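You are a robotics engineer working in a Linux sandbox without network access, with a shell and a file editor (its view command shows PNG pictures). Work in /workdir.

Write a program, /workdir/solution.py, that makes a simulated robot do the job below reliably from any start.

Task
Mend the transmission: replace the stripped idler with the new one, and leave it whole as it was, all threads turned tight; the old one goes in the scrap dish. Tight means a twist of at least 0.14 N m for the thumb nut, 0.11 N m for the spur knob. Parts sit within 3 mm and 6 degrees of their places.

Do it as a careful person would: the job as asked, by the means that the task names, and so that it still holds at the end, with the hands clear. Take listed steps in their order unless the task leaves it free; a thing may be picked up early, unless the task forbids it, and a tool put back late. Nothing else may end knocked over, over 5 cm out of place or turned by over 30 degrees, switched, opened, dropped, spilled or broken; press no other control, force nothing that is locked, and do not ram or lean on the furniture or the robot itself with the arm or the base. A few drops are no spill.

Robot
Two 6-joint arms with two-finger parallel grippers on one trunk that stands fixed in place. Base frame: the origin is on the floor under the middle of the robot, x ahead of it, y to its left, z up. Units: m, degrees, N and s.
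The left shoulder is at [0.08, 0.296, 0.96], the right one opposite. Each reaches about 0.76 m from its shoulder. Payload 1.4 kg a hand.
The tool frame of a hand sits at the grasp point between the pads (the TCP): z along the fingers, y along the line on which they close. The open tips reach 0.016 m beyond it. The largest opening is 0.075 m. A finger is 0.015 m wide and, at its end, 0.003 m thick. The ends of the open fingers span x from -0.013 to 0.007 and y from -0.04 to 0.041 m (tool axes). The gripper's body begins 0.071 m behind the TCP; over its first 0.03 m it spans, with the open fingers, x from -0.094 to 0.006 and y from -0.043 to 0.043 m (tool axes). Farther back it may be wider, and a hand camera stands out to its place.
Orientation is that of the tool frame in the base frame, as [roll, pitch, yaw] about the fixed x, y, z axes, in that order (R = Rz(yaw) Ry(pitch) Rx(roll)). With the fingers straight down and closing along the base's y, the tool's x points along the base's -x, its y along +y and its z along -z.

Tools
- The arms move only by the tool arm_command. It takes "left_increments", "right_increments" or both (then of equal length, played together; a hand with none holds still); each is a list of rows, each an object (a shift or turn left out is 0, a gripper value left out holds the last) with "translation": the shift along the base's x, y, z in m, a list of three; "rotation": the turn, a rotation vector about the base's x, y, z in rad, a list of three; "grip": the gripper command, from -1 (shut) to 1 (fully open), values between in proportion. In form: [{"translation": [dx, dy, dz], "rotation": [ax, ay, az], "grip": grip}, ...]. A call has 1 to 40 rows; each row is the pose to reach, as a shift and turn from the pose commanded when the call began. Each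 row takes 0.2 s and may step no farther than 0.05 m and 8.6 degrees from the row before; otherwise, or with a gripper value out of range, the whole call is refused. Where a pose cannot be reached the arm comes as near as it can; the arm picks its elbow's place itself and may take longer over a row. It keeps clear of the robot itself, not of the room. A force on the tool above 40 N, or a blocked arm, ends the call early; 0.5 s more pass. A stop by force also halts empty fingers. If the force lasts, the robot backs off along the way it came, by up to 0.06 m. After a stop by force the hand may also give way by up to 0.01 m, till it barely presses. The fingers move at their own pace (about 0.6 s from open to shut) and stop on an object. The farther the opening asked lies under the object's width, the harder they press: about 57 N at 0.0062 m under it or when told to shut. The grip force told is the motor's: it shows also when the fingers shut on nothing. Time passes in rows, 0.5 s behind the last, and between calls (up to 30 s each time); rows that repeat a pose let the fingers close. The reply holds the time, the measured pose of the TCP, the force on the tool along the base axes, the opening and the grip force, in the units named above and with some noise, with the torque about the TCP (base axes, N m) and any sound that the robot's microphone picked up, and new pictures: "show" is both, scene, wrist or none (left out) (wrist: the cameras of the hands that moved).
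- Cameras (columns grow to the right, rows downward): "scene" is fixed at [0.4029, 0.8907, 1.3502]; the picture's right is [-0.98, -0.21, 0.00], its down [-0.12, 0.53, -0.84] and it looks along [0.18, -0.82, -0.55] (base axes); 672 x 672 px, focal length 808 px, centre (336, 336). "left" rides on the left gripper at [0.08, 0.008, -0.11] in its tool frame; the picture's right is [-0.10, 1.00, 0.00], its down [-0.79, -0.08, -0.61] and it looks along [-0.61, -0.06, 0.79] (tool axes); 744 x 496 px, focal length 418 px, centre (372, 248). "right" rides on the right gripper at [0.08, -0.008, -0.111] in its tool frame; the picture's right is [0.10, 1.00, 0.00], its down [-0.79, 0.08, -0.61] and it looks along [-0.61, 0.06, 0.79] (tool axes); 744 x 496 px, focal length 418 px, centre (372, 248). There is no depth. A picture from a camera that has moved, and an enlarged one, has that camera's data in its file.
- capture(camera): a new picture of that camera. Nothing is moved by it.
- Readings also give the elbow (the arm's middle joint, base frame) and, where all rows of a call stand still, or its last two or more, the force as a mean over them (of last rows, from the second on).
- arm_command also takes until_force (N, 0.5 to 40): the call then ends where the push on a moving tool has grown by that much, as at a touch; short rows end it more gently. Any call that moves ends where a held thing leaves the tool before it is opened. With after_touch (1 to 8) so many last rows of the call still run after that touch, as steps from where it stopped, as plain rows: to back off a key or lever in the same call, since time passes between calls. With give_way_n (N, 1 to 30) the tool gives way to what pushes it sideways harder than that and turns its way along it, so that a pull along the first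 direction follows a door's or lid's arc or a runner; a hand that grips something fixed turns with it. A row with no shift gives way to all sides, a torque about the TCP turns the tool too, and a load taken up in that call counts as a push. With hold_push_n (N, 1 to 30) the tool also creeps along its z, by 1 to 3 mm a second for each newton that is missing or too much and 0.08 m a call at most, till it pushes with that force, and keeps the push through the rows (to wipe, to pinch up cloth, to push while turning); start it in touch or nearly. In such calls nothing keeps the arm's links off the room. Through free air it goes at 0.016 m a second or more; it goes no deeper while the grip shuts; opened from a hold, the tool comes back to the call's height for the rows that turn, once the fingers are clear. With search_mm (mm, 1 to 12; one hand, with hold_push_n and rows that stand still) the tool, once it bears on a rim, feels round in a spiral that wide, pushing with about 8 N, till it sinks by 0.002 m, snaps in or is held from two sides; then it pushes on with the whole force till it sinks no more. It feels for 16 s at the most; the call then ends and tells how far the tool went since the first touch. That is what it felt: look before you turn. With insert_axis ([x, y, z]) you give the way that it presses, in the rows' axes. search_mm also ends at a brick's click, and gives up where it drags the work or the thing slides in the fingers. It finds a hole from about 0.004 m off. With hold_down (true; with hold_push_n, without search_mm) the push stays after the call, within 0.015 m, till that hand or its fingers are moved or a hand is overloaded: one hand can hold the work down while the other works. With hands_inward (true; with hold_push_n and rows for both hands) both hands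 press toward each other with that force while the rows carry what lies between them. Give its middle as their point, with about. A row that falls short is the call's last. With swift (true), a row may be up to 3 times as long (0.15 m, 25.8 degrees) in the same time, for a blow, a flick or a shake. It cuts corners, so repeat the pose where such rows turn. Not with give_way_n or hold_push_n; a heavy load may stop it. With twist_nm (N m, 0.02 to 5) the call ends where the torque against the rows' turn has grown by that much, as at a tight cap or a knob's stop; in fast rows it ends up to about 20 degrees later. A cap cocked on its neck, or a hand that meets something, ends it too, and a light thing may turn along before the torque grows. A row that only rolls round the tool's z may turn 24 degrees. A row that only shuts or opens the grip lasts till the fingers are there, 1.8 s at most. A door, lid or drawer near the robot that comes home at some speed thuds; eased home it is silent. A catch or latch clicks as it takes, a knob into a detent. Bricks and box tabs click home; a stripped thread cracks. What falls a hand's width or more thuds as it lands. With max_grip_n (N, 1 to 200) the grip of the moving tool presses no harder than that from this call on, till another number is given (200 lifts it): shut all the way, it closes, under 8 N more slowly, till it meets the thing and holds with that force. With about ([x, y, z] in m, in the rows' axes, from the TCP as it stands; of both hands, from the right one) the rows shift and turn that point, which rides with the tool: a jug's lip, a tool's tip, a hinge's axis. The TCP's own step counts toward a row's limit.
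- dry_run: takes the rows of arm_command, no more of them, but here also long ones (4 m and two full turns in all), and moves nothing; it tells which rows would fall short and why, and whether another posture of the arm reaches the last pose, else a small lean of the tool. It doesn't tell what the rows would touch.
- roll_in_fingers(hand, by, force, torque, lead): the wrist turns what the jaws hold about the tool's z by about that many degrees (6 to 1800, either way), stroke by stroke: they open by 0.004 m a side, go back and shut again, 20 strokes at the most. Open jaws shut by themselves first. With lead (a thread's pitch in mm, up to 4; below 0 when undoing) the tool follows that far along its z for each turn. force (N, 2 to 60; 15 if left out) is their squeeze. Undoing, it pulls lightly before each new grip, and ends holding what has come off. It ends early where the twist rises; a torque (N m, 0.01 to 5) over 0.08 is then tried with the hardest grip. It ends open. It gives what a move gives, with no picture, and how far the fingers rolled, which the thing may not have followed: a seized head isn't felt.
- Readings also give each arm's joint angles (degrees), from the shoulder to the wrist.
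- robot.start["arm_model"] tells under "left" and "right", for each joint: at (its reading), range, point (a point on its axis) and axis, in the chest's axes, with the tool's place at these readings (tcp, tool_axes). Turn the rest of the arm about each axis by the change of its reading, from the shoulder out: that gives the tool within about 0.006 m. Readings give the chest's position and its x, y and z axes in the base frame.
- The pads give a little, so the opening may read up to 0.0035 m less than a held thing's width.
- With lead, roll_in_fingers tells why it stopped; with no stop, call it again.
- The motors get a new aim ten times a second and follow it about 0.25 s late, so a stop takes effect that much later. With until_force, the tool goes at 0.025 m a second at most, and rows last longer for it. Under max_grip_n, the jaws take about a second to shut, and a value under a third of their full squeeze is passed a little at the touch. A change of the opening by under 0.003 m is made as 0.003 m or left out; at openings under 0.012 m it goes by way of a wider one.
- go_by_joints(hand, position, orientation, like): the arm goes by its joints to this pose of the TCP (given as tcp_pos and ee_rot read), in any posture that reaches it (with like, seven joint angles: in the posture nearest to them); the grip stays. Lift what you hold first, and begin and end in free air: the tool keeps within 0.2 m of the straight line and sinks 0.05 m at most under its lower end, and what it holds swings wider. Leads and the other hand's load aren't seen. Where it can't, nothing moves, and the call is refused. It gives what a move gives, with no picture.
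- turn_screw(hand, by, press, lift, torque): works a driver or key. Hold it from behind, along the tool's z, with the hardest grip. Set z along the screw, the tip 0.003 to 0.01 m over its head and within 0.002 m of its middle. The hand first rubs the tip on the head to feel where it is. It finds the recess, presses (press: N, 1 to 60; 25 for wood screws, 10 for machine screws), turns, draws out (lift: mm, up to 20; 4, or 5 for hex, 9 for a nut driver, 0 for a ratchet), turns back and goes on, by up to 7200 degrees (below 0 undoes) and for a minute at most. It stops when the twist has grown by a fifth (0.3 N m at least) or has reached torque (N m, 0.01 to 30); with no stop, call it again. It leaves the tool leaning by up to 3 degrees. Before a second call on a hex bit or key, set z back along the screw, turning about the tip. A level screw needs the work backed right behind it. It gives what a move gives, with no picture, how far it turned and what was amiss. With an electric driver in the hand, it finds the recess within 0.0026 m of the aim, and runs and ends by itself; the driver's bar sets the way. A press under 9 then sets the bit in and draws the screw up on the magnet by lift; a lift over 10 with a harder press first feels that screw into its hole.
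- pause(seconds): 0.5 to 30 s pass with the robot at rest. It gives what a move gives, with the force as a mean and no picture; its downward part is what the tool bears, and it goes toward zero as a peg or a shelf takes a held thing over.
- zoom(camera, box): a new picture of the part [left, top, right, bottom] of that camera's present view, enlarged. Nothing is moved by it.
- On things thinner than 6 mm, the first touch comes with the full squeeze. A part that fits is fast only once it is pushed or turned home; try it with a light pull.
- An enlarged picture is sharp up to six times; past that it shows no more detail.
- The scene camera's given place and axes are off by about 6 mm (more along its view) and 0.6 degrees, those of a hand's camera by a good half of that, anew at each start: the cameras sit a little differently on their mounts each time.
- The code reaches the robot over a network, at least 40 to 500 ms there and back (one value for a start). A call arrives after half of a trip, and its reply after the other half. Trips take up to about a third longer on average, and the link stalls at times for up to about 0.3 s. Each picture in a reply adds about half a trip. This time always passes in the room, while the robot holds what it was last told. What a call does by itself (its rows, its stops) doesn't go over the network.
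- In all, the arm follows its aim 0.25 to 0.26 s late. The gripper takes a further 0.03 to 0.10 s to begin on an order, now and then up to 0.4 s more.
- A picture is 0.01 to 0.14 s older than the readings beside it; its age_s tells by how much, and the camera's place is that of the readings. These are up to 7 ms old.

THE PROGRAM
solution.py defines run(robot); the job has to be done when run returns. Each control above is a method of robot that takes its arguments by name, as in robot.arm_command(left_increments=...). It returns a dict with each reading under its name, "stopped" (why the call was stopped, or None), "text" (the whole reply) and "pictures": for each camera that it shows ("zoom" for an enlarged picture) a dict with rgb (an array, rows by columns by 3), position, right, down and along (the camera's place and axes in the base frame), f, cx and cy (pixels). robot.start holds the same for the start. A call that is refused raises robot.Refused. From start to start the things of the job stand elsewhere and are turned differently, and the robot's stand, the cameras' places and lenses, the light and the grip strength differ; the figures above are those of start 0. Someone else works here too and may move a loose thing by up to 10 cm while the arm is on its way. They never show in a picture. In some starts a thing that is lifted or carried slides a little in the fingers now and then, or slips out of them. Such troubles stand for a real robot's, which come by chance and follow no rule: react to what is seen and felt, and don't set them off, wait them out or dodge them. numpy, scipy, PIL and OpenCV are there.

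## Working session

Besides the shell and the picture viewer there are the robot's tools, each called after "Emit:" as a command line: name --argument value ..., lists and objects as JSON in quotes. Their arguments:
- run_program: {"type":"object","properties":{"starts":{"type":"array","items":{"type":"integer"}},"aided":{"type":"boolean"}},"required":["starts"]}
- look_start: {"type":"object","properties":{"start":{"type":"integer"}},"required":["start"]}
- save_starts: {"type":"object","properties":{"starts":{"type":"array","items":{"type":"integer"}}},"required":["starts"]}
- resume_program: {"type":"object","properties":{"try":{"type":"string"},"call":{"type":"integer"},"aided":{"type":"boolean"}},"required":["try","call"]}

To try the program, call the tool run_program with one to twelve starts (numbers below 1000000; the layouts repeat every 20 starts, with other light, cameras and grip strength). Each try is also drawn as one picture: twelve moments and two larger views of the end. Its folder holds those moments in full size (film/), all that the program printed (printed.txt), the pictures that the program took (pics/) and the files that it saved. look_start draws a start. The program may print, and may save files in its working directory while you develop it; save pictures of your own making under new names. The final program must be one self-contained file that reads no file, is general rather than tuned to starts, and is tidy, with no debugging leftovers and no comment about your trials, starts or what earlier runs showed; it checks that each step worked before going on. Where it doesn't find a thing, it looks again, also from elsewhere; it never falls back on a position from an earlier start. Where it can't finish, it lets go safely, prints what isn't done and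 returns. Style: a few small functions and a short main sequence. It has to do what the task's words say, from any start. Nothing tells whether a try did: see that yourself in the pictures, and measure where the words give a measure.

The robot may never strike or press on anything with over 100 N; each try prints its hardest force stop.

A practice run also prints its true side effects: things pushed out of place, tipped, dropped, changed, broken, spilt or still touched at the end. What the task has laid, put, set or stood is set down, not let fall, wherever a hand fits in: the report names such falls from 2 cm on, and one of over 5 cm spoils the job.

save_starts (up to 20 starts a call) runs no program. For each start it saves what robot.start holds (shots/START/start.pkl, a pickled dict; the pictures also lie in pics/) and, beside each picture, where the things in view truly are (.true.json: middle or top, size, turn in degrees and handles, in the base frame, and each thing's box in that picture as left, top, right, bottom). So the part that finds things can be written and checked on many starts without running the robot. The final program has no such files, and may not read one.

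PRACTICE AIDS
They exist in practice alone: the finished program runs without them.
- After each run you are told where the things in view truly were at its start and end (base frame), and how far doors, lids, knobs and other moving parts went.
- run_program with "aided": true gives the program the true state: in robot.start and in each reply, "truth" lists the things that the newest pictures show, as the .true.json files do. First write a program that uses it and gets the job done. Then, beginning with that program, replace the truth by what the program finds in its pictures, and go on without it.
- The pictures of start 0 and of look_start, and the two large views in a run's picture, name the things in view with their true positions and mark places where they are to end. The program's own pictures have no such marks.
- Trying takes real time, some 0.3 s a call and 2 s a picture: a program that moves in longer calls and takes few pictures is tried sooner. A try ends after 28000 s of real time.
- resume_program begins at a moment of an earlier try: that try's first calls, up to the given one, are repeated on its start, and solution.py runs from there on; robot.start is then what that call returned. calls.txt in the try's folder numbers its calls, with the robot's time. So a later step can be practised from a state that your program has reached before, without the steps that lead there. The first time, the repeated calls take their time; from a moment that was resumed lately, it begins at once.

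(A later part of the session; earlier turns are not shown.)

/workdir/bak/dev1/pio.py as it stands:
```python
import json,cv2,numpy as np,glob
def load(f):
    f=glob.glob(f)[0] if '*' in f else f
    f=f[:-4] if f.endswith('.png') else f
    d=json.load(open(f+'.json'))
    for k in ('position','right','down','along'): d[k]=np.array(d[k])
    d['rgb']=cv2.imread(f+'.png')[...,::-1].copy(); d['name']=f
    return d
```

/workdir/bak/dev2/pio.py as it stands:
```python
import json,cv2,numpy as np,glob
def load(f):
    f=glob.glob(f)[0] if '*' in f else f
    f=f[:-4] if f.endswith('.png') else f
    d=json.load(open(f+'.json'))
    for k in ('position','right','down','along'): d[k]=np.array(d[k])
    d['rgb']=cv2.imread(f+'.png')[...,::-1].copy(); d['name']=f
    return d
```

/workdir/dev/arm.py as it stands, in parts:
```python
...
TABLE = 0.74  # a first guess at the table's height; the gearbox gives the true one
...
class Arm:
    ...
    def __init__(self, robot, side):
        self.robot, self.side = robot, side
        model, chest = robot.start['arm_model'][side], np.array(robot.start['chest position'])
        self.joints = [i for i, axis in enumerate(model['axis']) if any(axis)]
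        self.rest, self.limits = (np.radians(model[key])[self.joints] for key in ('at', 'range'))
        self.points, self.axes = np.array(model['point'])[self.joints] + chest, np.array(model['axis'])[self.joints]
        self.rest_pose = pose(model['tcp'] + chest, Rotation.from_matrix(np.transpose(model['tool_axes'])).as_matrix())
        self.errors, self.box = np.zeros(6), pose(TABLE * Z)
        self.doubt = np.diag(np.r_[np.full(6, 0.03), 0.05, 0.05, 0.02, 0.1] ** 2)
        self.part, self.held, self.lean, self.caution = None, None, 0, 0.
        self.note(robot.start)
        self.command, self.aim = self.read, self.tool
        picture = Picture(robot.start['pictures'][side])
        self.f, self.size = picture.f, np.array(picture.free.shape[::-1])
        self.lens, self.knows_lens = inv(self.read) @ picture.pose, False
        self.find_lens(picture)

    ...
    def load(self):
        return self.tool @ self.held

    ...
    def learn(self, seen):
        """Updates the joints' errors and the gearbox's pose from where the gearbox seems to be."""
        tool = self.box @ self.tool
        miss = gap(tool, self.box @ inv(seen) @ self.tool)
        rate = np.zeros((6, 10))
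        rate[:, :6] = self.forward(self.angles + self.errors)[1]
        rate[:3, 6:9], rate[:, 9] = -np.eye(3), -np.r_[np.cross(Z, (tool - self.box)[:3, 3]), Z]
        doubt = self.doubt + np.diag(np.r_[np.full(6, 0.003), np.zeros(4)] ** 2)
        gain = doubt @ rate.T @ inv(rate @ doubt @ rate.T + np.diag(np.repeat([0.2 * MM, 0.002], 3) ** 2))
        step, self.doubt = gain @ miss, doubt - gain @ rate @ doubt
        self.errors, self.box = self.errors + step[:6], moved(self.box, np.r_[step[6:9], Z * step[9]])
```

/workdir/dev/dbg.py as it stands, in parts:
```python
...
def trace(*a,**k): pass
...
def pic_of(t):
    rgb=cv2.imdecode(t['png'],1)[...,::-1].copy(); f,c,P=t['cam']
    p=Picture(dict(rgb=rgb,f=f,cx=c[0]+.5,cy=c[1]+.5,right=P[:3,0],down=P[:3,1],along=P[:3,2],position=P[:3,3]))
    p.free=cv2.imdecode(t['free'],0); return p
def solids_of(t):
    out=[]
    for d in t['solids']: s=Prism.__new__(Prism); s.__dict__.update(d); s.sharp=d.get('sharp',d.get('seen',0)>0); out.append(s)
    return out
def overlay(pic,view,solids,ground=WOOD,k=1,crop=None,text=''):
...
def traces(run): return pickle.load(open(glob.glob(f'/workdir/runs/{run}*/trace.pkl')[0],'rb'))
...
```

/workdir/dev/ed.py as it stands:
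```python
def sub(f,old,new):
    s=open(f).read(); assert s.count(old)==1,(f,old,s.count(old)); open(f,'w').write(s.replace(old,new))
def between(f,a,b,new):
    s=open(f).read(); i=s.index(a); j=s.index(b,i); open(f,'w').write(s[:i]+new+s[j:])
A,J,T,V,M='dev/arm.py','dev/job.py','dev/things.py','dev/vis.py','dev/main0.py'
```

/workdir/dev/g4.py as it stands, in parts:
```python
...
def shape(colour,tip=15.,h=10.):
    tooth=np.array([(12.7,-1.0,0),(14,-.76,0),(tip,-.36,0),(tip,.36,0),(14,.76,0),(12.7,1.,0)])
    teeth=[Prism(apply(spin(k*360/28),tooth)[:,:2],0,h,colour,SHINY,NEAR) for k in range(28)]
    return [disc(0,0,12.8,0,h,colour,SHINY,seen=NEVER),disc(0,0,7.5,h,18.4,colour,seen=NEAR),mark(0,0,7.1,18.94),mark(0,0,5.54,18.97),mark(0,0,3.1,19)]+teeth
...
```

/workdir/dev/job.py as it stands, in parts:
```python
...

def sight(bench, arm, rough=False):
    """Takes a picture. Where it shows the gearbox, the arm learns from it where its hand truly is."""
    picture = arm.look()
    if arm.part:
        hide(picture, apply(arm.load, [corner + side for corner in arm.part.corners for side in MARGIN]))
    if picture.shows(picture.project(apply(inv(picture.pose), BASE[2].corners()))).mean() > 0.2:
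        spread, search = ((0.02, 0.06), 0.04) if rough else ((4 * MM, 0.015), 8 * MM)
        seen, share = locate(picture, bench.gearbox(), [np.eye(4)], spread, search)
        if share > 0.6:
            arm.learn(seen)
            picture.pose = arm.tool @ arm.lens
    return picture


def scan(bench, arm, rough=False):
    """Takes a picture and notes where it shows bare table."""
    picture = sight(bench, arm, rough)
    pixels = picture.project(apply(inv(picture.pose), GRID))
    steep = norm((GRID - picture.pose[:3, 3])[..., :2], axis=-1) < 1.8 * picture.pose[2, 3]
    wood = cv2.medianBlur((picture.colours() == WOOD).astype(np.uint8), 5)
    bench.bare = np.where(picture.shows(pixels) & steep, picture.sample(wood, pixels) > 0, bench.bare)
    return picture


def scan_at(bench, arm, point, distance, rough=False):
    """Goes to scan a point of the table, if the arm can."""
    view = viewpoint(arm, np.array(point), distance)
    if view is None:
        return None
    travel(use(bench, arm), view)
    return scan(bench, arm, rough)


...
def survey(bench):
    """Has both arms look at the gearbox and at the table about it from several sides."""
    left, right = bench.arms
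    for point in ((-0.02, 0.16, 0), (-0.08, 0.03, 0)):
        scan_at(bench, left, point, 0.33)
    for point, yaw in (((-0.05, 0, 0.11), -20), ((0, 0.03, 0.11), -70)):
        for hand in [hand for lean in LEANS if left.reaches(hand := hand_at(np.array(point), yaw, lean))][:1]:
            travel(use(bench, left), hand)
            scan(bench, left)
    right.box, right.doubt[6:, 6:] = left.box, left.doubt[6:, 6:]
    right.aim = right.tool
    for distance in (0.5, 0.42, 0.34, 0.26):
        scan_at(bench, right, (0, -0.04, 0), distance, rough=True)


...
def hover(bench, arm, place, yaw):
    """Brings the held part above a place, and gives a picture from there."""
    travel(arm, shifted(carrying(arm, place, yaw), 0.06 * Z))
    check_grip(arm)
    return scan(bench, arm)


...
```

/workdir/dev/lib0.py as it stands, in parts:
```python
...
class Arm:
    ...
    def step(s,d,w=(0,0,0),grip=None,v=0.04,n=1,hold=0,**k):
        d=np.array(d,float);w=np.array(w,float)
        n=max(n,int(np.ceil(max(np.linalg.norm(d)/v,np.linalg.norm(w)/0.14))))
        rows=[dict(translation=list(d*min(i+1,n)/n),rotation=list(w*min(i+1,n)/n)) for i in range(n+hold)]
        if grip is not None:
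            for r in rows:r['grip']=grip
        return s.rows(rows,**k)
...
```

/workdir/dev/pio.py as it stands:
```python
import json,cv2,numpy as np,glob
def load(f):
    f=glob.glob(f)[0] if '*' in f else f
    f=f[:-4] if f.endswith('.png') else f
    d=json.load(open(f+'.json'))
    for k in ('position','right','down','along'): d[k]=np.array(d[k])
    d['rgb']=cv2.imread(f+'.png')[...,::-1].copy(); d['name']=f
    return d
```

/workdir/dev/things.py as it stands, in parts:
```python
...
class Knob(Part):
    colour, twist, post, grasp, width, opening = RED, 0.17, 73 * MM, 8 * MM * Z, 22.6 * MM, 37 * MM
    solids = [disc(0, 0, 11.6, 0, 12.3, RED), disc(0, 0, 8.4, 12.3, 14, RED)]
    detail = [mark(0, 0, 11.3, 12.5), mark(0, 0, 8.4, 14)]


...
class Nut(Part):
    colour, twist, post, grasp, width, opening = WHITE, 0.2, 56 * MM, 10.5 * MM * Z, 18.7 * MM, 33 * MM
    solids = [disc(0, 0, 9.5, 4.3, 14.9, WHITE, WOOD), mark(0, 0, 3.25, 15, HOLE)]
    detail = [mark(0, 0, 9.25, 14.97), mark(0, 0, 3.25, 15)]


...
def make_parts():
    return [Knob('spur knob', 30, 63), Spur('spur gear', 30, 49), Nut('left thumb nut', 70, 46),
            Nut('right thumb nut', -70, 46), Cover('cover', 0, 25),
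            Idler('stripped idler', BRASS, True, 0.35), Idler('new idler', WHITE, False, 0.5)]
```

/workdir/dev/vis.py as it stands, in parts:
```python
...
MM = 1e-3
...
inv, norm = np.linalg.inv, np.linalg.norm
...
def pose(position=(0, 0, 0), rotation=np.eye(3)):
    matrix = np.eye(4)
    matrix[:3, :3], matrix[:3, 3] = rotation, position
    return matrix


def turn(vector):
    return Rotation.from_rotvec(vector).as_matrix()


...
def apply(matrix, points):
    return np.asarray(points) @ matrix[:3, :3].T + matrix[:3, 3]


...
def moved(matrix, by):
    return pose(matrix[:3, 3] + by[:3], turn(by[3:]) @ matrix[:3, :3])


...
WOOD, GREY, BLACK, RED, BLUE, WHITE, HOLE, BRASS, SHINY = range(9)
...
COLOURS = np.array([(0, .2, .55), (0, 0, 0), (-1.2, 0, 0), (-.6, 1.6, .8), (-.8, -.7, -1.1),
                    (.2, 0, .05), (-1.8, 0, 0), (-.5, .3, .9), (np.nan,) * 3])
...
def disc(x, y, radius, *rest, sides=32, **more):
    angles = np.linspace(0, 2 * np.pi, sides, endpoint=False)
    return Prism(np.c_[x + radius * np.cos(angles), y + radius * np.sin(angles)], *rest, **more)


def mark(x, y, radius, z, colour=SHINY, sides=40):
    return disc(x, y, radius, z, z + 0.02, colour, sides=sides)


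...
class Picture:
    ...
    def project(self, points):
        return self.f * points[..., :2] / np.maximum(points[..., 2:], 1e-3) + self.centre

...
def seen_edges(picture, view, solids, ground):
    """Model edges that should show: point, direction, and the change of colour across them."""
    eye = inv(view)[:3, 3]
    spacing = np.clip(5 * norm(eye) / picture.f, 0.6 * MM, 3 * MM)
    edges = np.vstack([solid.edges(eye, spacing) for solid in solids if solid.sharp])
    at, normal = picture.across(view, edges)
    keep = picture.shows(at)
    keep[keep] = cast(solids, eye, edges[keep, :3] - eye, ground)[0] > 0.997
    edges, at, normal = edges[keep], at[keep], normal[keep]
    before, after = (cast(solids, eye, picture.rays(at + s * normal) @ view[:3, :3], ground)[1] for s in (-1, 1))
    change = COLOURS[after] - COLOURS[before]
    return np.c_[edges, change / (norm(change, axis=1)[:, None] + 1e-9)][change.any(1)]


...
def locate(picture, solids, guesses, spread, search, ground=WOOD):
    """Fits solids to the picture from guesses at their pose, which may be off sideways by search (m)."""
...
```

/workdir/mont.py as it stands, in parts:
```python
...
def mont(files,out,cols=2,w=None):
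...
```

View /tmp/m1.png

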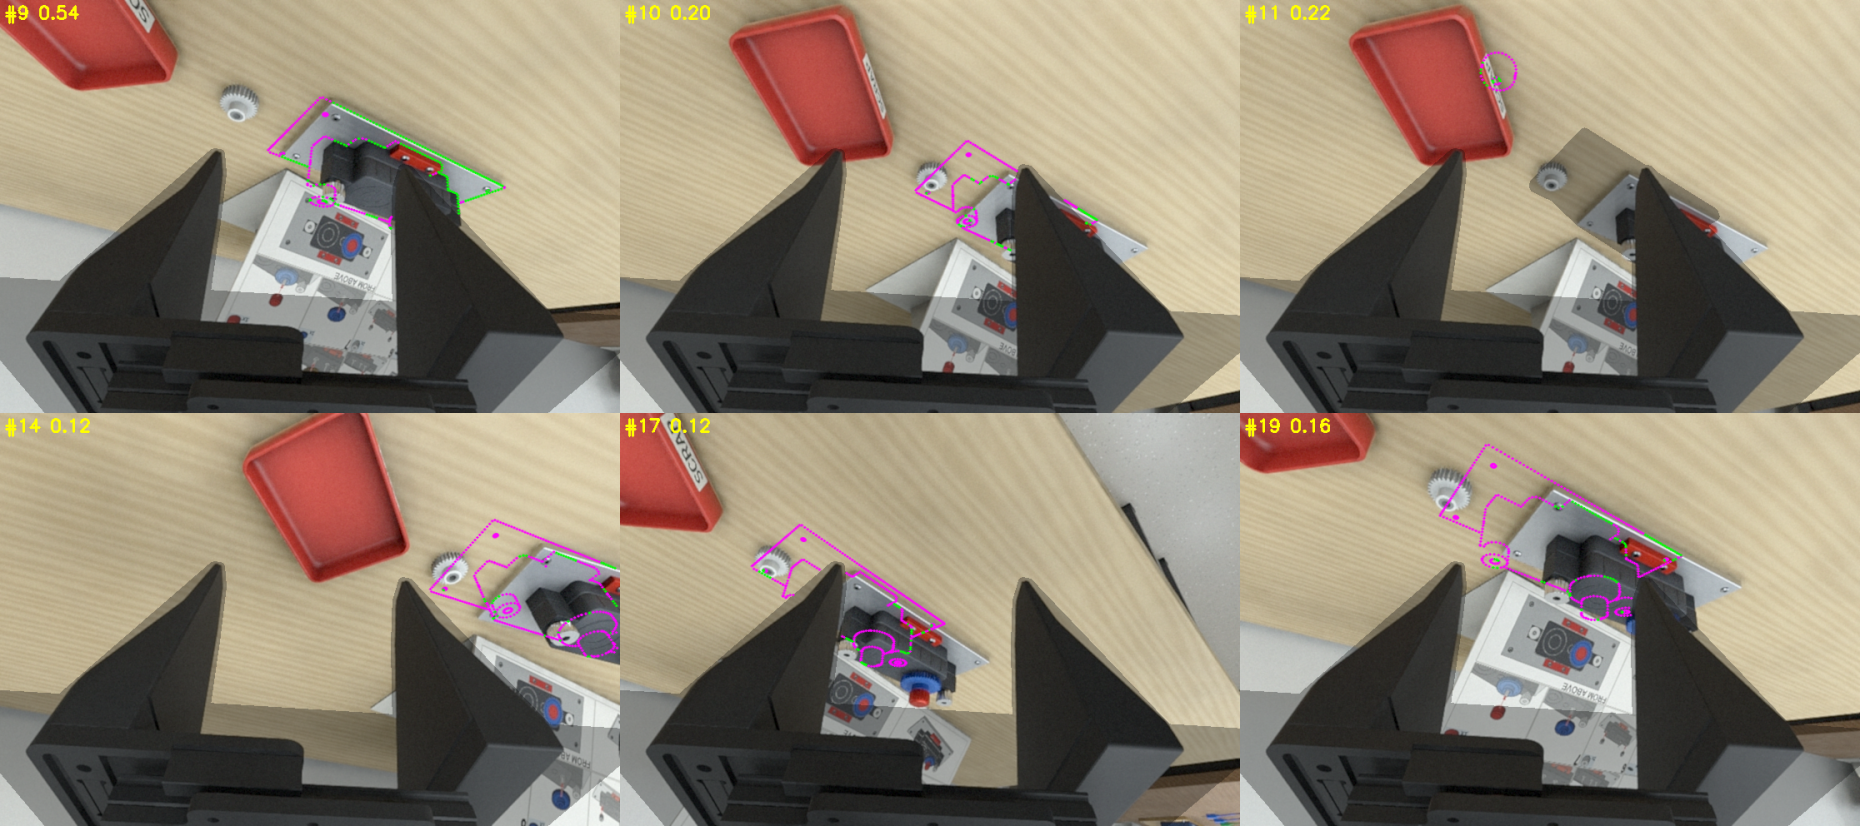

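```bash
cd /workdir; cat > dev/h10.py <<'E'
import sys; sys.path.insert(0,'/workdir/dev')
from dbg import *
import os,time
if os.path.exists('/tmp/rough.pkl'): S=pickle.load(open('/tmp/rough.pkl','rb'))
else:
    S=[]
    for r in sorted(glob.glob('/workdir/runs/02[89]_*')+glob.glob('/workdir/runs/036_*')):
        TR=pickle.load(open(r+'/trace.pkl','rb'))[0]
        S.append((r[-11:],[t for t in TR if t['step']==1 and t['search']==0.04]))
    pickle.dump(S,open('/tmp/rough.pkl','wb'))
for name,T in S:
    out=[]
    for t in T:
        p=pic_of(t); s=solids_of(t); t0=time.time()
        a,sa=locate(p,s,[np.eye(4)],(0.02,0.06),0.1)
        b,sb=locate(p,s,[a],(0.02,0.06),0.02)
        out.append(f"{t['share']:.2f}/{sa:.2f}/{sb:.2f} {norm(apply(b,t['pivot'])-t['pivot'])*1e3:3.0f}")
    print(name,' | '.join(out))
print(time.time()-t0)
E
python3 dev/h10.py
```

```text
028_start31 0.96/0.96/0.96  16 | 0.95/0.95/0.95   4 | 0.98/0.98/0.98   4
028_start34 0.94/0.94/0.94  27 | 0.96/0.96/0.96   2 | 0.92/0.92/0.92   3
028_start36 0.98/0.98/0.98  38 | 0.97/0.97/0.97   5 | 0.97/0.97/0.97   5
028_start37 0.97/0.97/0.97  23 | 0.96/0.96/0.96   4 | 0.95/0.95/0.95   1 | 0.98/0.98/0.98   2
028_start38 0.90/0.90/0.89  21 | 0.92/0.92/0.92   3 | 0.89/0.89/0.88   1
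028_start39 0.97/0.97/0.96  13 | 0.96/0.96/0.96   3 | 0.95/0.95/0.95   2 | 0.97/0.97/0.97   2
028_start40 0.93/0.93/0.92  59 | 0.92/0.92/0.92   3 | 0.92/0.92/0.92   2
028_start41 0.97/0.97/0.97  21 | 0.93/0.93/0.93   2 | 0.94/0.94/0.95   3 | 0.96/0.96/0.96   0
028_start42 0.93/0.93/0.94  23 | 0.93/0.94/0.94   6 | 0.93/0.93/0.92   1 | 0.98/0.98/0.98   2
028_start43 0.84/0.84/0.82  59 | 0.91/0.91/0.91   8 | 0.90/0.90/0.90  11
028_start47 0.97/0.97/0.97  16 | 0.95/0.95/0.95   4 | 0.96/0.96/0.96   1 | 0.97/0.97/0.97   1
028_start52 0.97/0.97/0.98   9 | 0.97/0.97/0.97   2 | 0.97/0.97/0.97   1 | 0.99/0.99/0.99   3
029_start40 0.94/0.94/0.92  64 | 0.93/0.93/0.93   5 | 0.93/0.93/0.93   4
029_start41 0.97/0.97/0.97  21 | 0.93/0.93/0.93   2 | 0.93/0.94/0.94   3 | 0.97/0.97/0.97   1
029_start44 0.97/0.97/0.97  14 | 0.95/0.95/0.95   2 | 0.95/0.95/0.95   1 | 0.97/0.97/0.97   2
029_start45 0.31/0.97/0.97  70 | 0.24/0.98/0.98  62 | 0.99/0.99/0.98  52
029_start46 0.98/0.98/0.98   8 | 0.95/0.95/0.95   2 | 0.96/0.96/0.96   2 | 0.97/0.97/0.97   3
029_start48 0.98/0.98/0.98  22 | 0.98/0.98/0.98   2 | 0.95/0.95/0.95   5 | 0.97/0.97/0.97   3
029_start49 0.97/0.97/0.97   9 | 0.94/0.94/0.94   1 | 0.96/0.96/0.96   3
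029_start50 0.93/0.93/0.93  28 | 0.91/0.91/0.91   4 | 0.91/0.91/0.91   2 | 0.96/0.96/0.96   1
029_start51 0.91/0.91/0.91  26 | 0.92/0.92/0.92   3 | 0.91/0.91/0.91   3
029_start52 0.98/0.98/0.98  10 | 0.98/0.98/0.98   2 | 0.98/0.98/0.98   3 | 0.99/0.99/0.99   1
029_start53 0.95/0.95/0.96  29 | 0.94/0.94/0.94   1 | 0.96/0.96/0.96   2 | 0.98/0.98/0.98   3
029_start54 0.97/0.97/0.97  33 | 0.96/0.96/0.96   2 | 0.94/0.94/0.94   5
036_start60 0.24/0.94/0.92  72 | 0.14/0.92/0.90  71 | 0.54/0.95/0.95  63
036_start61 0.96/0.96/0.96  19 | 0.93/0.93/0.93   1 | 0.94/0.94/0.94   2 | 0.98/0.98/0.98   2
036_start62 0.96/0.96/0.96  25 | 0.96/0.96/0.96   5 | 0.97/0.97/0.97   1
036_start63 0.95/0.95/0.94  56 | 0.95/0.95/0.95   6 | 0.95/0.95/0.94  10
036_start64 0.95/0.95/0.95  12 | 0.92/0.92/0.92   2 | 0.92/0.92/0.92   1 | 0.97/0.97/0.97   1
036_start65 0.30/0.89/0.90  67 | 0.87/0.87/0.87  60 | 0.91/0.91/0.91   4
036_start66 0.98/0.97/0.97  10 | 0.95/0.95/0.95   2 | 0.95/0.95/0.95   2 | 0.96/0.96/0.96   1
036_start67 0.94/0.94/0.95  18 | 0.94/0.94/0.94   4 | 0.93/0.93/0.93   1 | 0.96/0.96/0.96   1
036_start68 0.94/0.94/0.94  22 | 0.93/0.93/0.93   3 | 0.92/0.92/0.92   2 | 0.96/0.96/0.96   3
036_start69 0.94/0.94/0.95  11 | 0.95/0.95/0.95   3 | 0.92/0.92/0.92   3 | 0.98/0.98/0.98   4
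036_start70 0.95/0.95/0.95  35 | 0.94/0.94/0.93   6 | 0.96/0.96/0.96   1 | 0.98/0.98/0.98   3
036_start71 0.93/0.93/0.94  16 | 0.96/0.96/0.96   3 | 0.97/0.97/0.97   3
0.2804536819458008
```

```bash
cd /workdir; cat > /tmp/e.py <<'E'
import sys; sys.path.insert(0,'/workdir/dev')
from ed import *
sub(A,"""        self.errors, self.box = np.zeros(6), pose(TABLE * Z)
""","""        self.errors, self.box, self.lessons = np.zeros(6), pose(TABLE * Z), 0
""")
sub(A,"""        self.errors, self.box = self.errors + step[:6], moved(self.box, np.r_[step[6:9], Z * step[9]])
""","""        self.errors, self.box = self.errors + step[:6], moved(self.box, np.r_[step[6:9], Z * step[9]])
        self.lessons += 1
""")
sub(J,"def sight(bench, arm, rough=False):","def sight(bench, arm):")
sub(J,"((0.02, 0.06), 0.04) if rough else","((0.02, 0.06), 0.12) if arm.lessons < 2 else")
sub(J,"def scan(bench, arm, rough=False):","def scan(bench, arm):")
sub(J,"    picture = sight(bench, arm, rough)\n","    picture = sight(bench, arm)\n")
sub(J,"def scan_at(bench, arm, point, distance, rough=False):","def scan_at(bench, arm, point, distance):")
sub(J,"    return scan(bench, arm, rough)\n","    return scan(bench, arm)\n")
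sub(J,"""        scan_at(bench, right, (0, -0.04, 0), distance, rough=True)
""","""        scan_at(bench, right, (0, -0.04, 0), distance)
""")
E
python3 /tmp/e.py; grep -n rough dev/job.py; for s in 63 64 66 67 70 71; do echo $s; n=$(grep DROP runs/036_start$s/log.txt | tail -1 | tr -d '[' | cut -d']' -f1); grep "^\[" runs/036_start$s/log.txt | awk -v n=$n -F'[][]' '$2>n' | grep "#" | grep -v "n28\|n2[0-9] " | head -12 | cut -c1-40 | tr '\n' ';'; echo; done;  grep -A28 "294\] DROP" runs/036_start64/log.txt | cut -c1-120
```

```text
11:SIGHT_LINE = np.array([0, -0.28, 1])  # the camera's ray through the part of its picture that the fingers leave free
63
[229] #31 n2 f1605 share 0.16 d [-2.7 -9;[231] #33 n2 f418 share 0.57 d [-1.7 -0.;[231] #34 n2 f418 share 0.20 d [-0.9  1.;[232] #35 n2 f2501 share 0.39 d [ 1.   0;[234] #37 n2 f418 share 0.43 d [ 0.8 -3.;[234] #38 n2 f418 share 0.21 d [-0.7  2.;[236] #40 n2 f418 share 0.17 d [-1.5  1.;[236] #41 n2 f418 share 0.46 d [-1.7  0.;[238] #43 n2 f418 share 0.43 d [-1.4 -1.;[238] #44 n2 f418 share 0.22 d [-2.9  0.;[240] #46 n2 f418 share 0.57 d [-1.4 -2.;[240] #47 n2 f418 share 0.28 d [-0.9 -5.;
64
[347] #45 n18 f418 share 0.84 d [ 0.3  1;[349] #46 n18 f418 share 0.84 d [ 0.1 -0;[349] #47 n2 f418 share 0.22 d [0.6 0.4 ;[351] #48 n18 f418 share 0.86 d [-1.9  0;[353] #49 n18 f418 share 0.63 d [ 2.9  3;[353] #50 n2 f418 share 0.11 d [-0.4 -3.;[355] #51 n18 f418 share 0.68 d [-2.5  1;[355] #52 n2 f418 share 0.24 d [-1.2  1.;[363] #53 n18 f418 share 0.94 d [-2.5 -4;[363] #54 n2 f418 share 0.36 d [-11.3  -;[367] #55 n2 f418 share 0.46 d [ 3.3 -1.;[379] #56 n18 f418 share 0.56 d [-3.   3;
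66
[311] #30 n2 f1494 share 0.08 d [ 8.6 -3;[313] #32 n2 f418 share 0.56 d [-2.8 -1.;[313] #33 n2 f418 share 0.31 d [-2.3  1.;[314] #34 n2 f2511 share 0.43 d [ 1.6  1;[316] #36 n2 f418 share 0.44 d [ 5.3  6.;[316] #37 n2 f418 share 0.29 d [-4.2 -0.;[316] #38 n2 f418 share 0.45 d [2.9 2.  ;[316] #39 n2 f418 share 0.30 d [-5.2 -2.;[318] #41 n2 f418 share 0.21 d [-1.4  1.;[318] #42 n2 f418 share 0.46 d [-1.6 -0.;[320] #44 n2 f418 share 0.00 d [ 0.  0. ;[324] #47 n2 f418 share 0.42 d [-2.7 -1.;
67

70
[116] #22 n2 f1946 share 0.16 d [ 1.2  0;[117] #23 n2 f1977 share 0.11 d [ 3.5  3;[118] #24 n2 f1940 share 0.16 d [ 1.2  1;[119] #25 n2 f1899 share 0.17 d [ 1.4 -3;[120] #26 n2 f1854 share 0.15 d [-5.3 -1;[132] #27 n2 f1483 share 0.15 d [-4.1  7;[134] #29 n2 f418 share 0.00 d [ 0. -0. ;[136] #31 n2 f418 share 0.00 d [0. 0. 0.;[136] #32 n2 f418 share 0.00 d [0. 0. 0.;[138] #34 n2 f418 share 0.00 d [-0.  0. ;[142] #37 n2 f418 share 0.00 d [ 0. -0. ;[142] #38 n2 f418 share 0.00 d [-0.  0. ;
71
[113] #15 n2 f1384 share 0.35 d [-1.  11;[115] #17 n2 f418 share 0.46 d [ 0.2 -3.;[117] #19 n2 f418 share 0.50 d [ 0.6 -2.;[121] #22 n2 f418 share 0.47 d [2.8 2.2 ;[123] #24 n2 f418 share 0.58 d [ 1.3 -2.;[123] #25 n2 f418 share 0.00 d [0. 0. 0.;[124] #26 n2 f2511 share 0.37 d [-0.   1;[126] #28 n2 f418 share 0.00 d [-0.  0. ;[128] #30 n2 f418 share 0.56 d [ 0.4 -4.;[128] #31 n2 f418 share 0.44 d [ 0.7  3.;[129] #32 n2 f2501 share 0.35 d [0.8 1.6;[135] #35 n2 f418 share 0.00 d [0. 0. 0.;
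[294] DROP right thumb nut [-67.2 -30.6  91.3]
[295] text: heard: thud
   truth thumb nut [-150.   49.    7.] -75.0 0; thumb nut [-91.  -1.   7.] -151.0 180;
Trouble: dropped on purpose
[296] MISHAP dropped on purpose | l t709 pads [-66.8 -32.  105.5] lag [0.3 0.2 0.5] -0.1 F [-1.3  0.7 -0.4] Tz 0.01 w 0.
   truth top gear [ 0. 30. 40.] -90.0 0; idler [  32. -158.    9.] 21.0 0; transmission cover [ 0.  0. 35.] -90.0 0; spu
[301] pick right thumb nut left 20 -30.0
[303] #35 n2 f1534 share 0.12 d [9.6 1.7 8.2] [ 0.   0.1 -0. ]
[305] #36 n20 f418 share 1.00 d [0.9 2.4 0.4] [ 0.2 -0.1  0. ]
[305] #37 n2 f418 share 0.00 d [-0.  0.  0.] [-0.  0. -0.]
[305] #38 n2 f418 share 0.78 d [-1.1  0.6 -1.3] [0.  0.1 0. ]
[306] #39 n2 f2501 share 0.82 d [ 0.2 -0.2 -0.4] [-0.1  0.1 -0. ]
[306] found right thumb nut [-92.   -0.1   0. ] 81.5 err [-1.   0.9  0.5] yaw -151.0 tilt 180
[306] pick right thumb nut left 20 -45.0
[308] #40 n2 f1538 share 0.64 d [ 1.1 -0.2 -2.8] [0.  0.1 0. ]
[308] seen right thumb nut [ 1.1 -0.2 -2.8  0.   0.1  0. ] err [ 0.2  0.7 -2.3] yaw -151.0 tilt 180
[313] grip right thumb nut | l t729 pads [-90.9  -2.6   7.2] lag [ 1.4 -2.1  2.2] -0.2 F [0.1 0.1 2.9] Tz -0.05 w 18.5 s
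[314] == holding right thumb nut
[316] #41 n2 f1800 share 0.49 d [ 0.1 -0.2 -0. ] [0.4 0.4 0. ]
[316] MISHAP? not made out in hand right thumb nut
[317] #42 n20 f418 share 1.00 d [-1.3 -1.7  0.4] [-0.1 -0.3  0.1]
[317] park right thumb nut [-135.    5.    0.] -60.0 31.0
[325] down right thumb nut [-133.9    5.    -2. ] [12.2  8.3  5.3  1.7 -2.  -2.4 -2.8] | l t743 pads [-133.1    3.6    8
[327] == step 8
[327] take hold cover 20 [-90]
[329] #43 n20 f418 share 0.98 d [ 1.3  2.5 -0.5] [-0.2  0.3  0.1]
   truth transmission cover [ 0.  0. 35.] -90.0 0;
[330] #44 n2 f432 share 0.87 d [-0.  -0.4  0.2] [ 0.   0.1 -0. ]
[330] height cover 0.6 [-0.  -0.4  0.2]
```

```bash
cd /workdir; cat > /tmp/v.py <<'E'
import sys; sys.path.insert(0,'/workdir/dev')
from dbg import *
ims=[]
for r,i in (('63',35),('66',34),('64',39),('64',40),('71',26),('71',15),('71',32),('70',29),('64',45)):
    t=traces('036_start'+r)[0][i]; im=pic_of(t).rgb[...,::-1].copy(); cv2.putText(im,f'{r}#{i}',(5,25),0,.8,(0,255,255),2); ims.append(im)
mont(ims,'/tmp/m1.png',3,620)
E
python3 /tmp/v.py
```

```text
(no output)
```

View /tmp/m1.png

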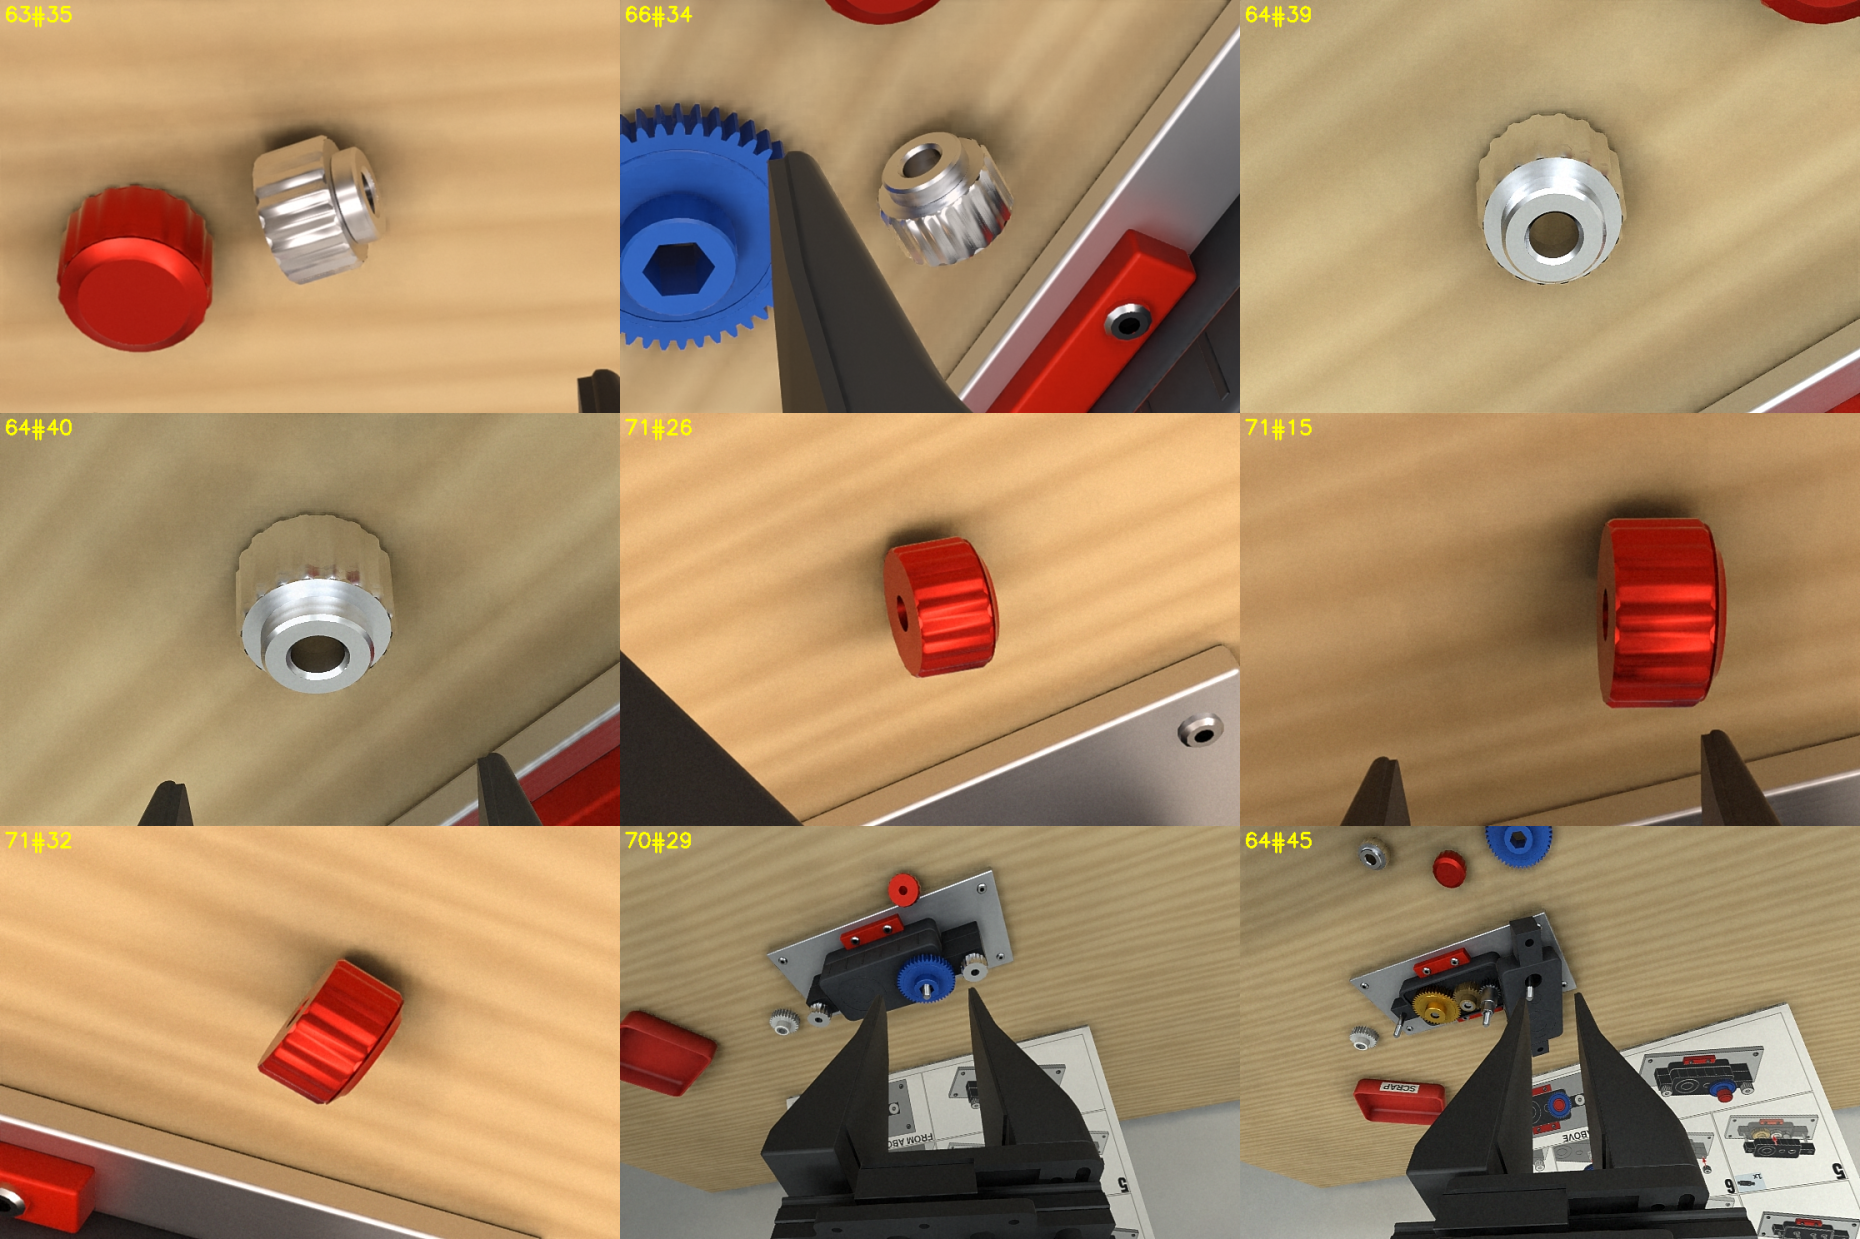

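```bash
cd /workdir; cat > /tmp/e.py <<'E'
import sys; sys.path.insert(0,'/workdir/dev')
from ed import *
sub(V,'''    """Model edges that should show: point, direction, and the change of colour across them."""''',
'''    """Model edges that should show: point, direction, and the change of colour across them, if the ground is known."""''')
sub(V,"""    change = COLOURS[after] - COLOURS[before]
""","""    change = np.where(ground == SHINY, np.nan, COLOURS[after] - COLOURS[before])
""")
sub(T,"""    solids = [disc(0, 0, 11.6, 0, 12.3, RED), disc(0, 0, 8.4, 12.3, 14, RED)]
""","""    solids = [disc(0, 0, 11.6, 0, 12.3, RED), disc(0, 0, 8.4, 12.3, 14, RED), mark(0, 0, 2.7, -0.1, HOLE)]
""")
sub(T,"""    solids = [disc(0, 0, 9.5, 4.3, 14.9, WHITE, WOOD), mark(0, 0, 3.25, 15, HOLE)]
""","""    solids = [disc(0, 0, 9.5, 4.3, 14.9, WHITE, WOOD), disc(0, 0, 7, 0, 4.3, WOOD),
              *(mark(0, 0, 3.25, z, HOLE) for z in (-0.1, 15))]
""")
E
python3 /tmp/e.py; cat > dev/h11.py <<'E'
import sys; sys.path.insert(0,'/workdir/dev')
from dbg import *
import time
RESTS = [np.eye(3), turn(X*np.pi), *(turn(Z*a) @ turn(X*np.pi/2) for a in np.radians(range(0,360,30)))]
parts={p.name:p for p in make_parts()}
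def rescale(t,k):
    rgb=cv2.imdecode(t['png'],1)[...,::-1].copy(); f,c,P=t['cam']
    rgb=cv2.resize(rgb,None,fx=k,fy=k,interpolation=cv2.INTER_AREA if k<1 else cv2.INTER_CUBIC)
    p=Picture(dict(rgb=rgb,f=f*k,cx=(c[0]+.5)*k,cy=(c[1]+.5)*k,right=P[:3,0],down=P[:3,1],along=P[:3,2],position=P[:3,3]))
    p.free=cv2.resize(cv2.imdecode(t['free'],0),rgb.shape[1::-1],interpolation=cv2.INTER_NEAREST); return p
def tilt(p): return np.degrees(np.arccos(p[2,2]))
if __name__=='__main__':
  ims=[]
  for r,i,n,c in (('63',35,'left thumb nut',(-116,82,10)),('66',34,'left thumb nut',(-73,15,10)),('64',39,'left thumb nut',(-91,-1,7)),('64',40,'left thumb nut',(-91,-1,7)),('71',26,'spur knob',(-98,62,12)),('71',15,'spur knob',(-98,62,12)),('71',32,'spur knob',(-98,62,12)),('63',35,'spur knob',(-104,51,7)),('68',None,'left thumb nut',(-92,96,7))):
    TR=traces('036_start'+r)[0]; part=parts[n]; point=np.array(c)*MM+np.array([2,-2,0])*MM
    t=TR[i] if i else [t for t in TR if t['call']>193 and t['cam'][0]>600][0]
    d=norm(t['cam'][2][:3,3]-point)
    for px in (float(sys.argv[1]),):
        p=rescale(t,px/(t['cam'][0]*part.radius/d)); t0=time.time()
        fits=[]
        for R in RESTS:
            g=pose(point,R)@pose(-Z*part.height/2)
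            a,s=locate(p,part.solids,[g],(0.01,0.3),0.6*part.radius,SHINY)
            a,s=locate(p,part.solids,[a],(0.01,0.3),0.1*part.radius,SHINY)
            fits.append((s,a))
        fits.sort(key=lambda f:-f[0]); a=fits[0][1]
        other=[f for f in fits if f[1][:3,2]@a[:3,2]<0.8][0]
        print(r,i,n,f'{fits[0][0]:.2f} tilt {tilt(a):.0f} err',(apply(a,Z*part.height/2)/MM-c).round(1),f'next {other[0]:.2f} tilt {tilt(other[1]):.0f}',round(time.time()-t0,1))
        im=overlay(p,inv(p.pose)@a,part.solids,SHINY,k=4); u,v=(p.project(apply(inv(p.pose),point))*4).astype(int); h=int(px*8); ims.append(cv2.resize(im[max(v-h,0):v+h,max(u-h,0):u+h],(400,400)))
  mont(ims,'/tmp/m1.png',5,300)
E
for px in 28 45 70; do echo == $px; python3 dev/h11.py $px; done
```

```text
== 28
63 35 left thumb nut 0.74 tilt 85 err [ 1.1 -0.2  0.6] next 0.69 tilt 91 0.4
66 34 left thumb nut 0.86 tilt 87 err [ 2.2 -1.5 -3.3] next 0.79 tilt 2 0.4
64 39 left thumb nut 0.79 tilt 2 err [ 1.7 -0.7 -5.3] next 0.78 tilt 178 0.4
64 40 left thumb nut 0.80 tilt 177 err [ 2.2 -1.8 -1.6] next 0.77 tilt 1 0.4
71 26 spur knob 0.93 tilt 90 err [1.7 0.3 0.3] next 0.65 tilt 92 0.3
71 15 spur knob 0.78 tilt 86 err [ 1.4  2.2 -1.6] next 0.70 tilt 96 0.4
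71 32 spur knob 0.91 tilt 88 err [ 4.9 -1.  -1.8] next 0.72 tilt 91 0.3
63 35 spur knob 0.82 tilt 2 err [ 3.  -0.3 -2. ] next 0.79 tilt 178 0.3
68 None left thumb nut 0.89 tilt 1 err [ 0.6 -0.9  0.8] next 0.66 tilt 90 0.4
== 45
63 35 left thumb nut 0.59 tilt 85 err [ 0.6 -0.2  1.1] next 0.56 tilt 87 0.6
66 34 left thumb nut 0.74 tilt 87 err [ 1.9 -1.  -2.6] next 0.65 tilt 4 0.5
64 39 left thumb nut 0.74 tilt 178 err [ 2.  -0.8 -1.4] next 0.72 tilt 2 0.5
64 40 left thumb nut 0.72 tilt 177 err [ 2.  -1.5 -1.3] next 0.67 tilt 83 0.5
71 26 spur knob 0.95 tilt 90 err [-0.1  0.4  2.2] next 0.63 tilt 92 0.5
71 15 spur knob 0.79 tilt 93 err [-0.5  0.7 -0.1] next 0.78 tilt 86 0.5
71 32 spur knob 0.84 tilt 88 err [ 4.5 -0.9 -0.8] next 0.62 tilt 91 0.5
63 35 spur knob 0.79 tilt 2 err [ 2.8 -0.2 -1.7] next 0.77 tilt 178 0.4
68 None left thumb nut 0.74 tilt 1 err [ 1.7 -0.9 -0.2] next 0.53 tilt 91 0.6
== 70
63 35 left thumb nut 0.47 tilt 85 err [-1.  -0.   3.3] next 0.40 tilt 95 0.9
66 34 left thumb nut 0.68 tilt 88 err [ 2.  -1.1 -2.9] next 0.55 tilt 4 0.8
64 39 left thumb nut 0.69 tilt 178 err [ 2.3 -0.9 -2. ] next 0.67 tilt 2 0.8
64 40 left thumb nut 0.62 tilt 177 err [ 1.9 -1.3 -1.1] next 0.56 tilt 92 0.8
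71 26 spur knob 0.86 tilt 90 err [-0.5  0.4  2.6] next 0.52 tilt 92 0.7
71 15 spur knob 0.92 tilt 90 err [-1.5  1.7  1.4] next 0.74 tilt 93 0.7
71 32 spur knob 0.84 tilt 90 err [ 0.4 -0.2  2.6] next 0.61 tilt 91 0.7
63 35 spur knob 0.80 tilt 178 err [ 3.2 -0.3 -3.9] next 0.75 tilt 2 0.7
68 None left thumb nut 0.68 tilt 1 err [ 1.8 -0.9 -0.3] next 0.47 tilt 90 0.8
```

View /tmp/m1.png

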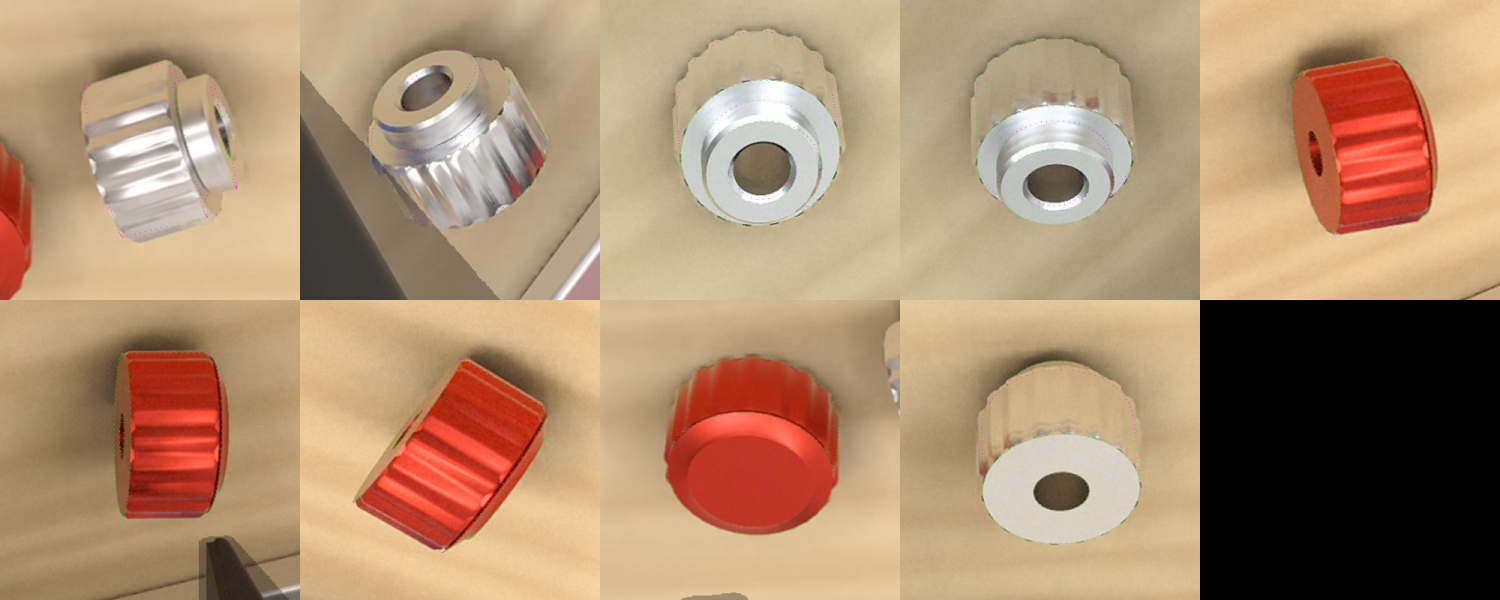

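```bash
cd /workdir; cat > dev/h12.py <<'E'
from h11 import *
D=[]
for r,i,n,c,T in (('63',35,'left thumb nut',(-116,82,10),90),('66',34,'left thumb nut',(-73,15,10),90),('64',39,'left thumb nut',(-91,-1,7),180),('64',40,'left thumb nut',(-91,-1,7),180),('68',None,'left thumb nut',(-92,96,7),0),('71',26,'spur knob',(-98,62,12),90),('71',15,'spur knob',(-98,62,12),90),('71',32,'spur knob',(-98,62,12),90),('63',35,'spur knob',(-104,51,7),0)):
    TR=traces('036_start'+r)[0]; part=parts[n]; point=np.array(c)*MM+np.array([2,-2,0])*MM
    t=TR[i] if i else [t for t in TR if t['call']>193 and t['cam'][0]>600][0]
    D.append((t,part,point,T))
def trial(px,nut,base=0.4):
    out=[]
    for t,part,point,T in D:
        solids=nut if 'nut' in part.name else part.solids
        p=rescale(t,px/(t['cam'][0]*part.radius/norm(t['cam'][2][:3,3]-point))); fits=[]
        for R in RESTS:
            a,s=locate(p,solids,[pose(point,R)@pose(-Z*part.height/2)],(0.01,0.3),0.6*part.radius,SHINY)
            a,s=locate(p,solids,[a],(0.01,0.3),0.1*part.radius,SHINY)
            fits.append(((s-base)*len(seen_edges(p,inv(p.pose)@a,solids,SHINY)),s,a))
        fits.sort(key=lambda f:-f[0]); a=fits[0][2]; other=[f for f in fits if f[2][:3,2]@a[:3,2]<0.8][0]
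        out.append(f"{'' if abs(tilt(a)-T)<15 else 'X'}{fits[0][1]:.2f} {other[0]/fits[0][0]:.2f}")
    return ' | '.join(out)
for px in (30,45):
  for r,z,h in ((7,4.3,3.25),(6.6,2.8,3.25),(6.6,4.3,3.25),(6.6,3.3,3.6),(6.2,3.3,3.25)):
    print(px,r,z,h,trial(px,[disc(0,0,9.3,4.3,14.9,WHITE),disc(0,0,r,0,z,WOOD),mark(0,0,h,-0.1),mark(0,0,3.25,15)]))
E
cd dev; python3 h12.py
```

```text
30 7 4.3 3.25 0.74 0.62 | 0.81 0.61 | 0.76 0.75 | 0.79 0.66 | 0.81 0.46 | 0.96 0.36 | 0.88 0.86 | 0.97 0.52 | 0.85 0.62
30 6.6 2.8 3.25 0.64 0.96 | 0.79 0.67 | 0.76 0.67 | 0.75 0.72 | 0.89 0.47 | 0.96 0.36 | 0.88 0.86 | 0.97 0.52 | 0.85 0.62
30 6.6 4.3 3.25 0.74 0.68 | 0.80 0.62 | 0.75 0.68 | 0.77 0.69 | 0.89 0.47 | 0.96 0.36 | 0.88 0.86 | 0.97 0.52 | 0.85 0.62
30 6.6 3.3 3.6 0.67 0.99 | 0.83 0.69 | 0.74 0.71 | 0.80 0.64 | 0.89 0.47 | 0.96 0.36 | 0.88 0.86 | 0.97 0.52 | 0.85 0.62
30 6.2 3.3 3.25 0.72 0.76 | 0.75 0.90 | 0.74 0.71 | 0.78 0.69 | 0.91 0.44 | 0.96 0.36 | 0.88 0.86 | 0.97 0.52 | 0.85 0.62
45 7 4.3 3.25 0.60 0.71 | 0.68 0.61 | 0.72 0.75 | 0.74 0.52 | 0.70 0.40 | 0.95 0.45 | 0.78 0.84 | 0.84 0.60 | 0.79 0.68
45 6.6 2.8 3.25 0.53 0.76 | 0.69 0.62 | 0.66 0.80 | 0.70 0.67 | 0.78 0.26 | 0.95 0.45 | 0.78 0.84 | 0.84 0.60 | 0.79 0.68
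45 6.6 4.3 3.25 0.63 0.70 | 0.75 0.51 | 0.73 0.63 | 0.73 0.61 | 0.78 0.26 | 0.95 0.45 | 0.78 0.84 | 0.84 0.60 | 0.79 0.68
45 6.6 3.3 3.6 0.55 0.85 | 0.72 0.64 | 0.71 0.66 | 0.75 0.57 | 0.78 0.26 | 0.95 0.45 | 0.78 0.84 | 0.84 0.60 | 0.79 0.68
45 6.2 3.3 3.25 0.59 0.67 | 0.65 0.75 | 0.65 0.83 | 0.66 0.65 | 0.83 0.23 | 0.95 0.45 | 0.78 0.84 | 0.84 0.60 | 0.79 0.68
```

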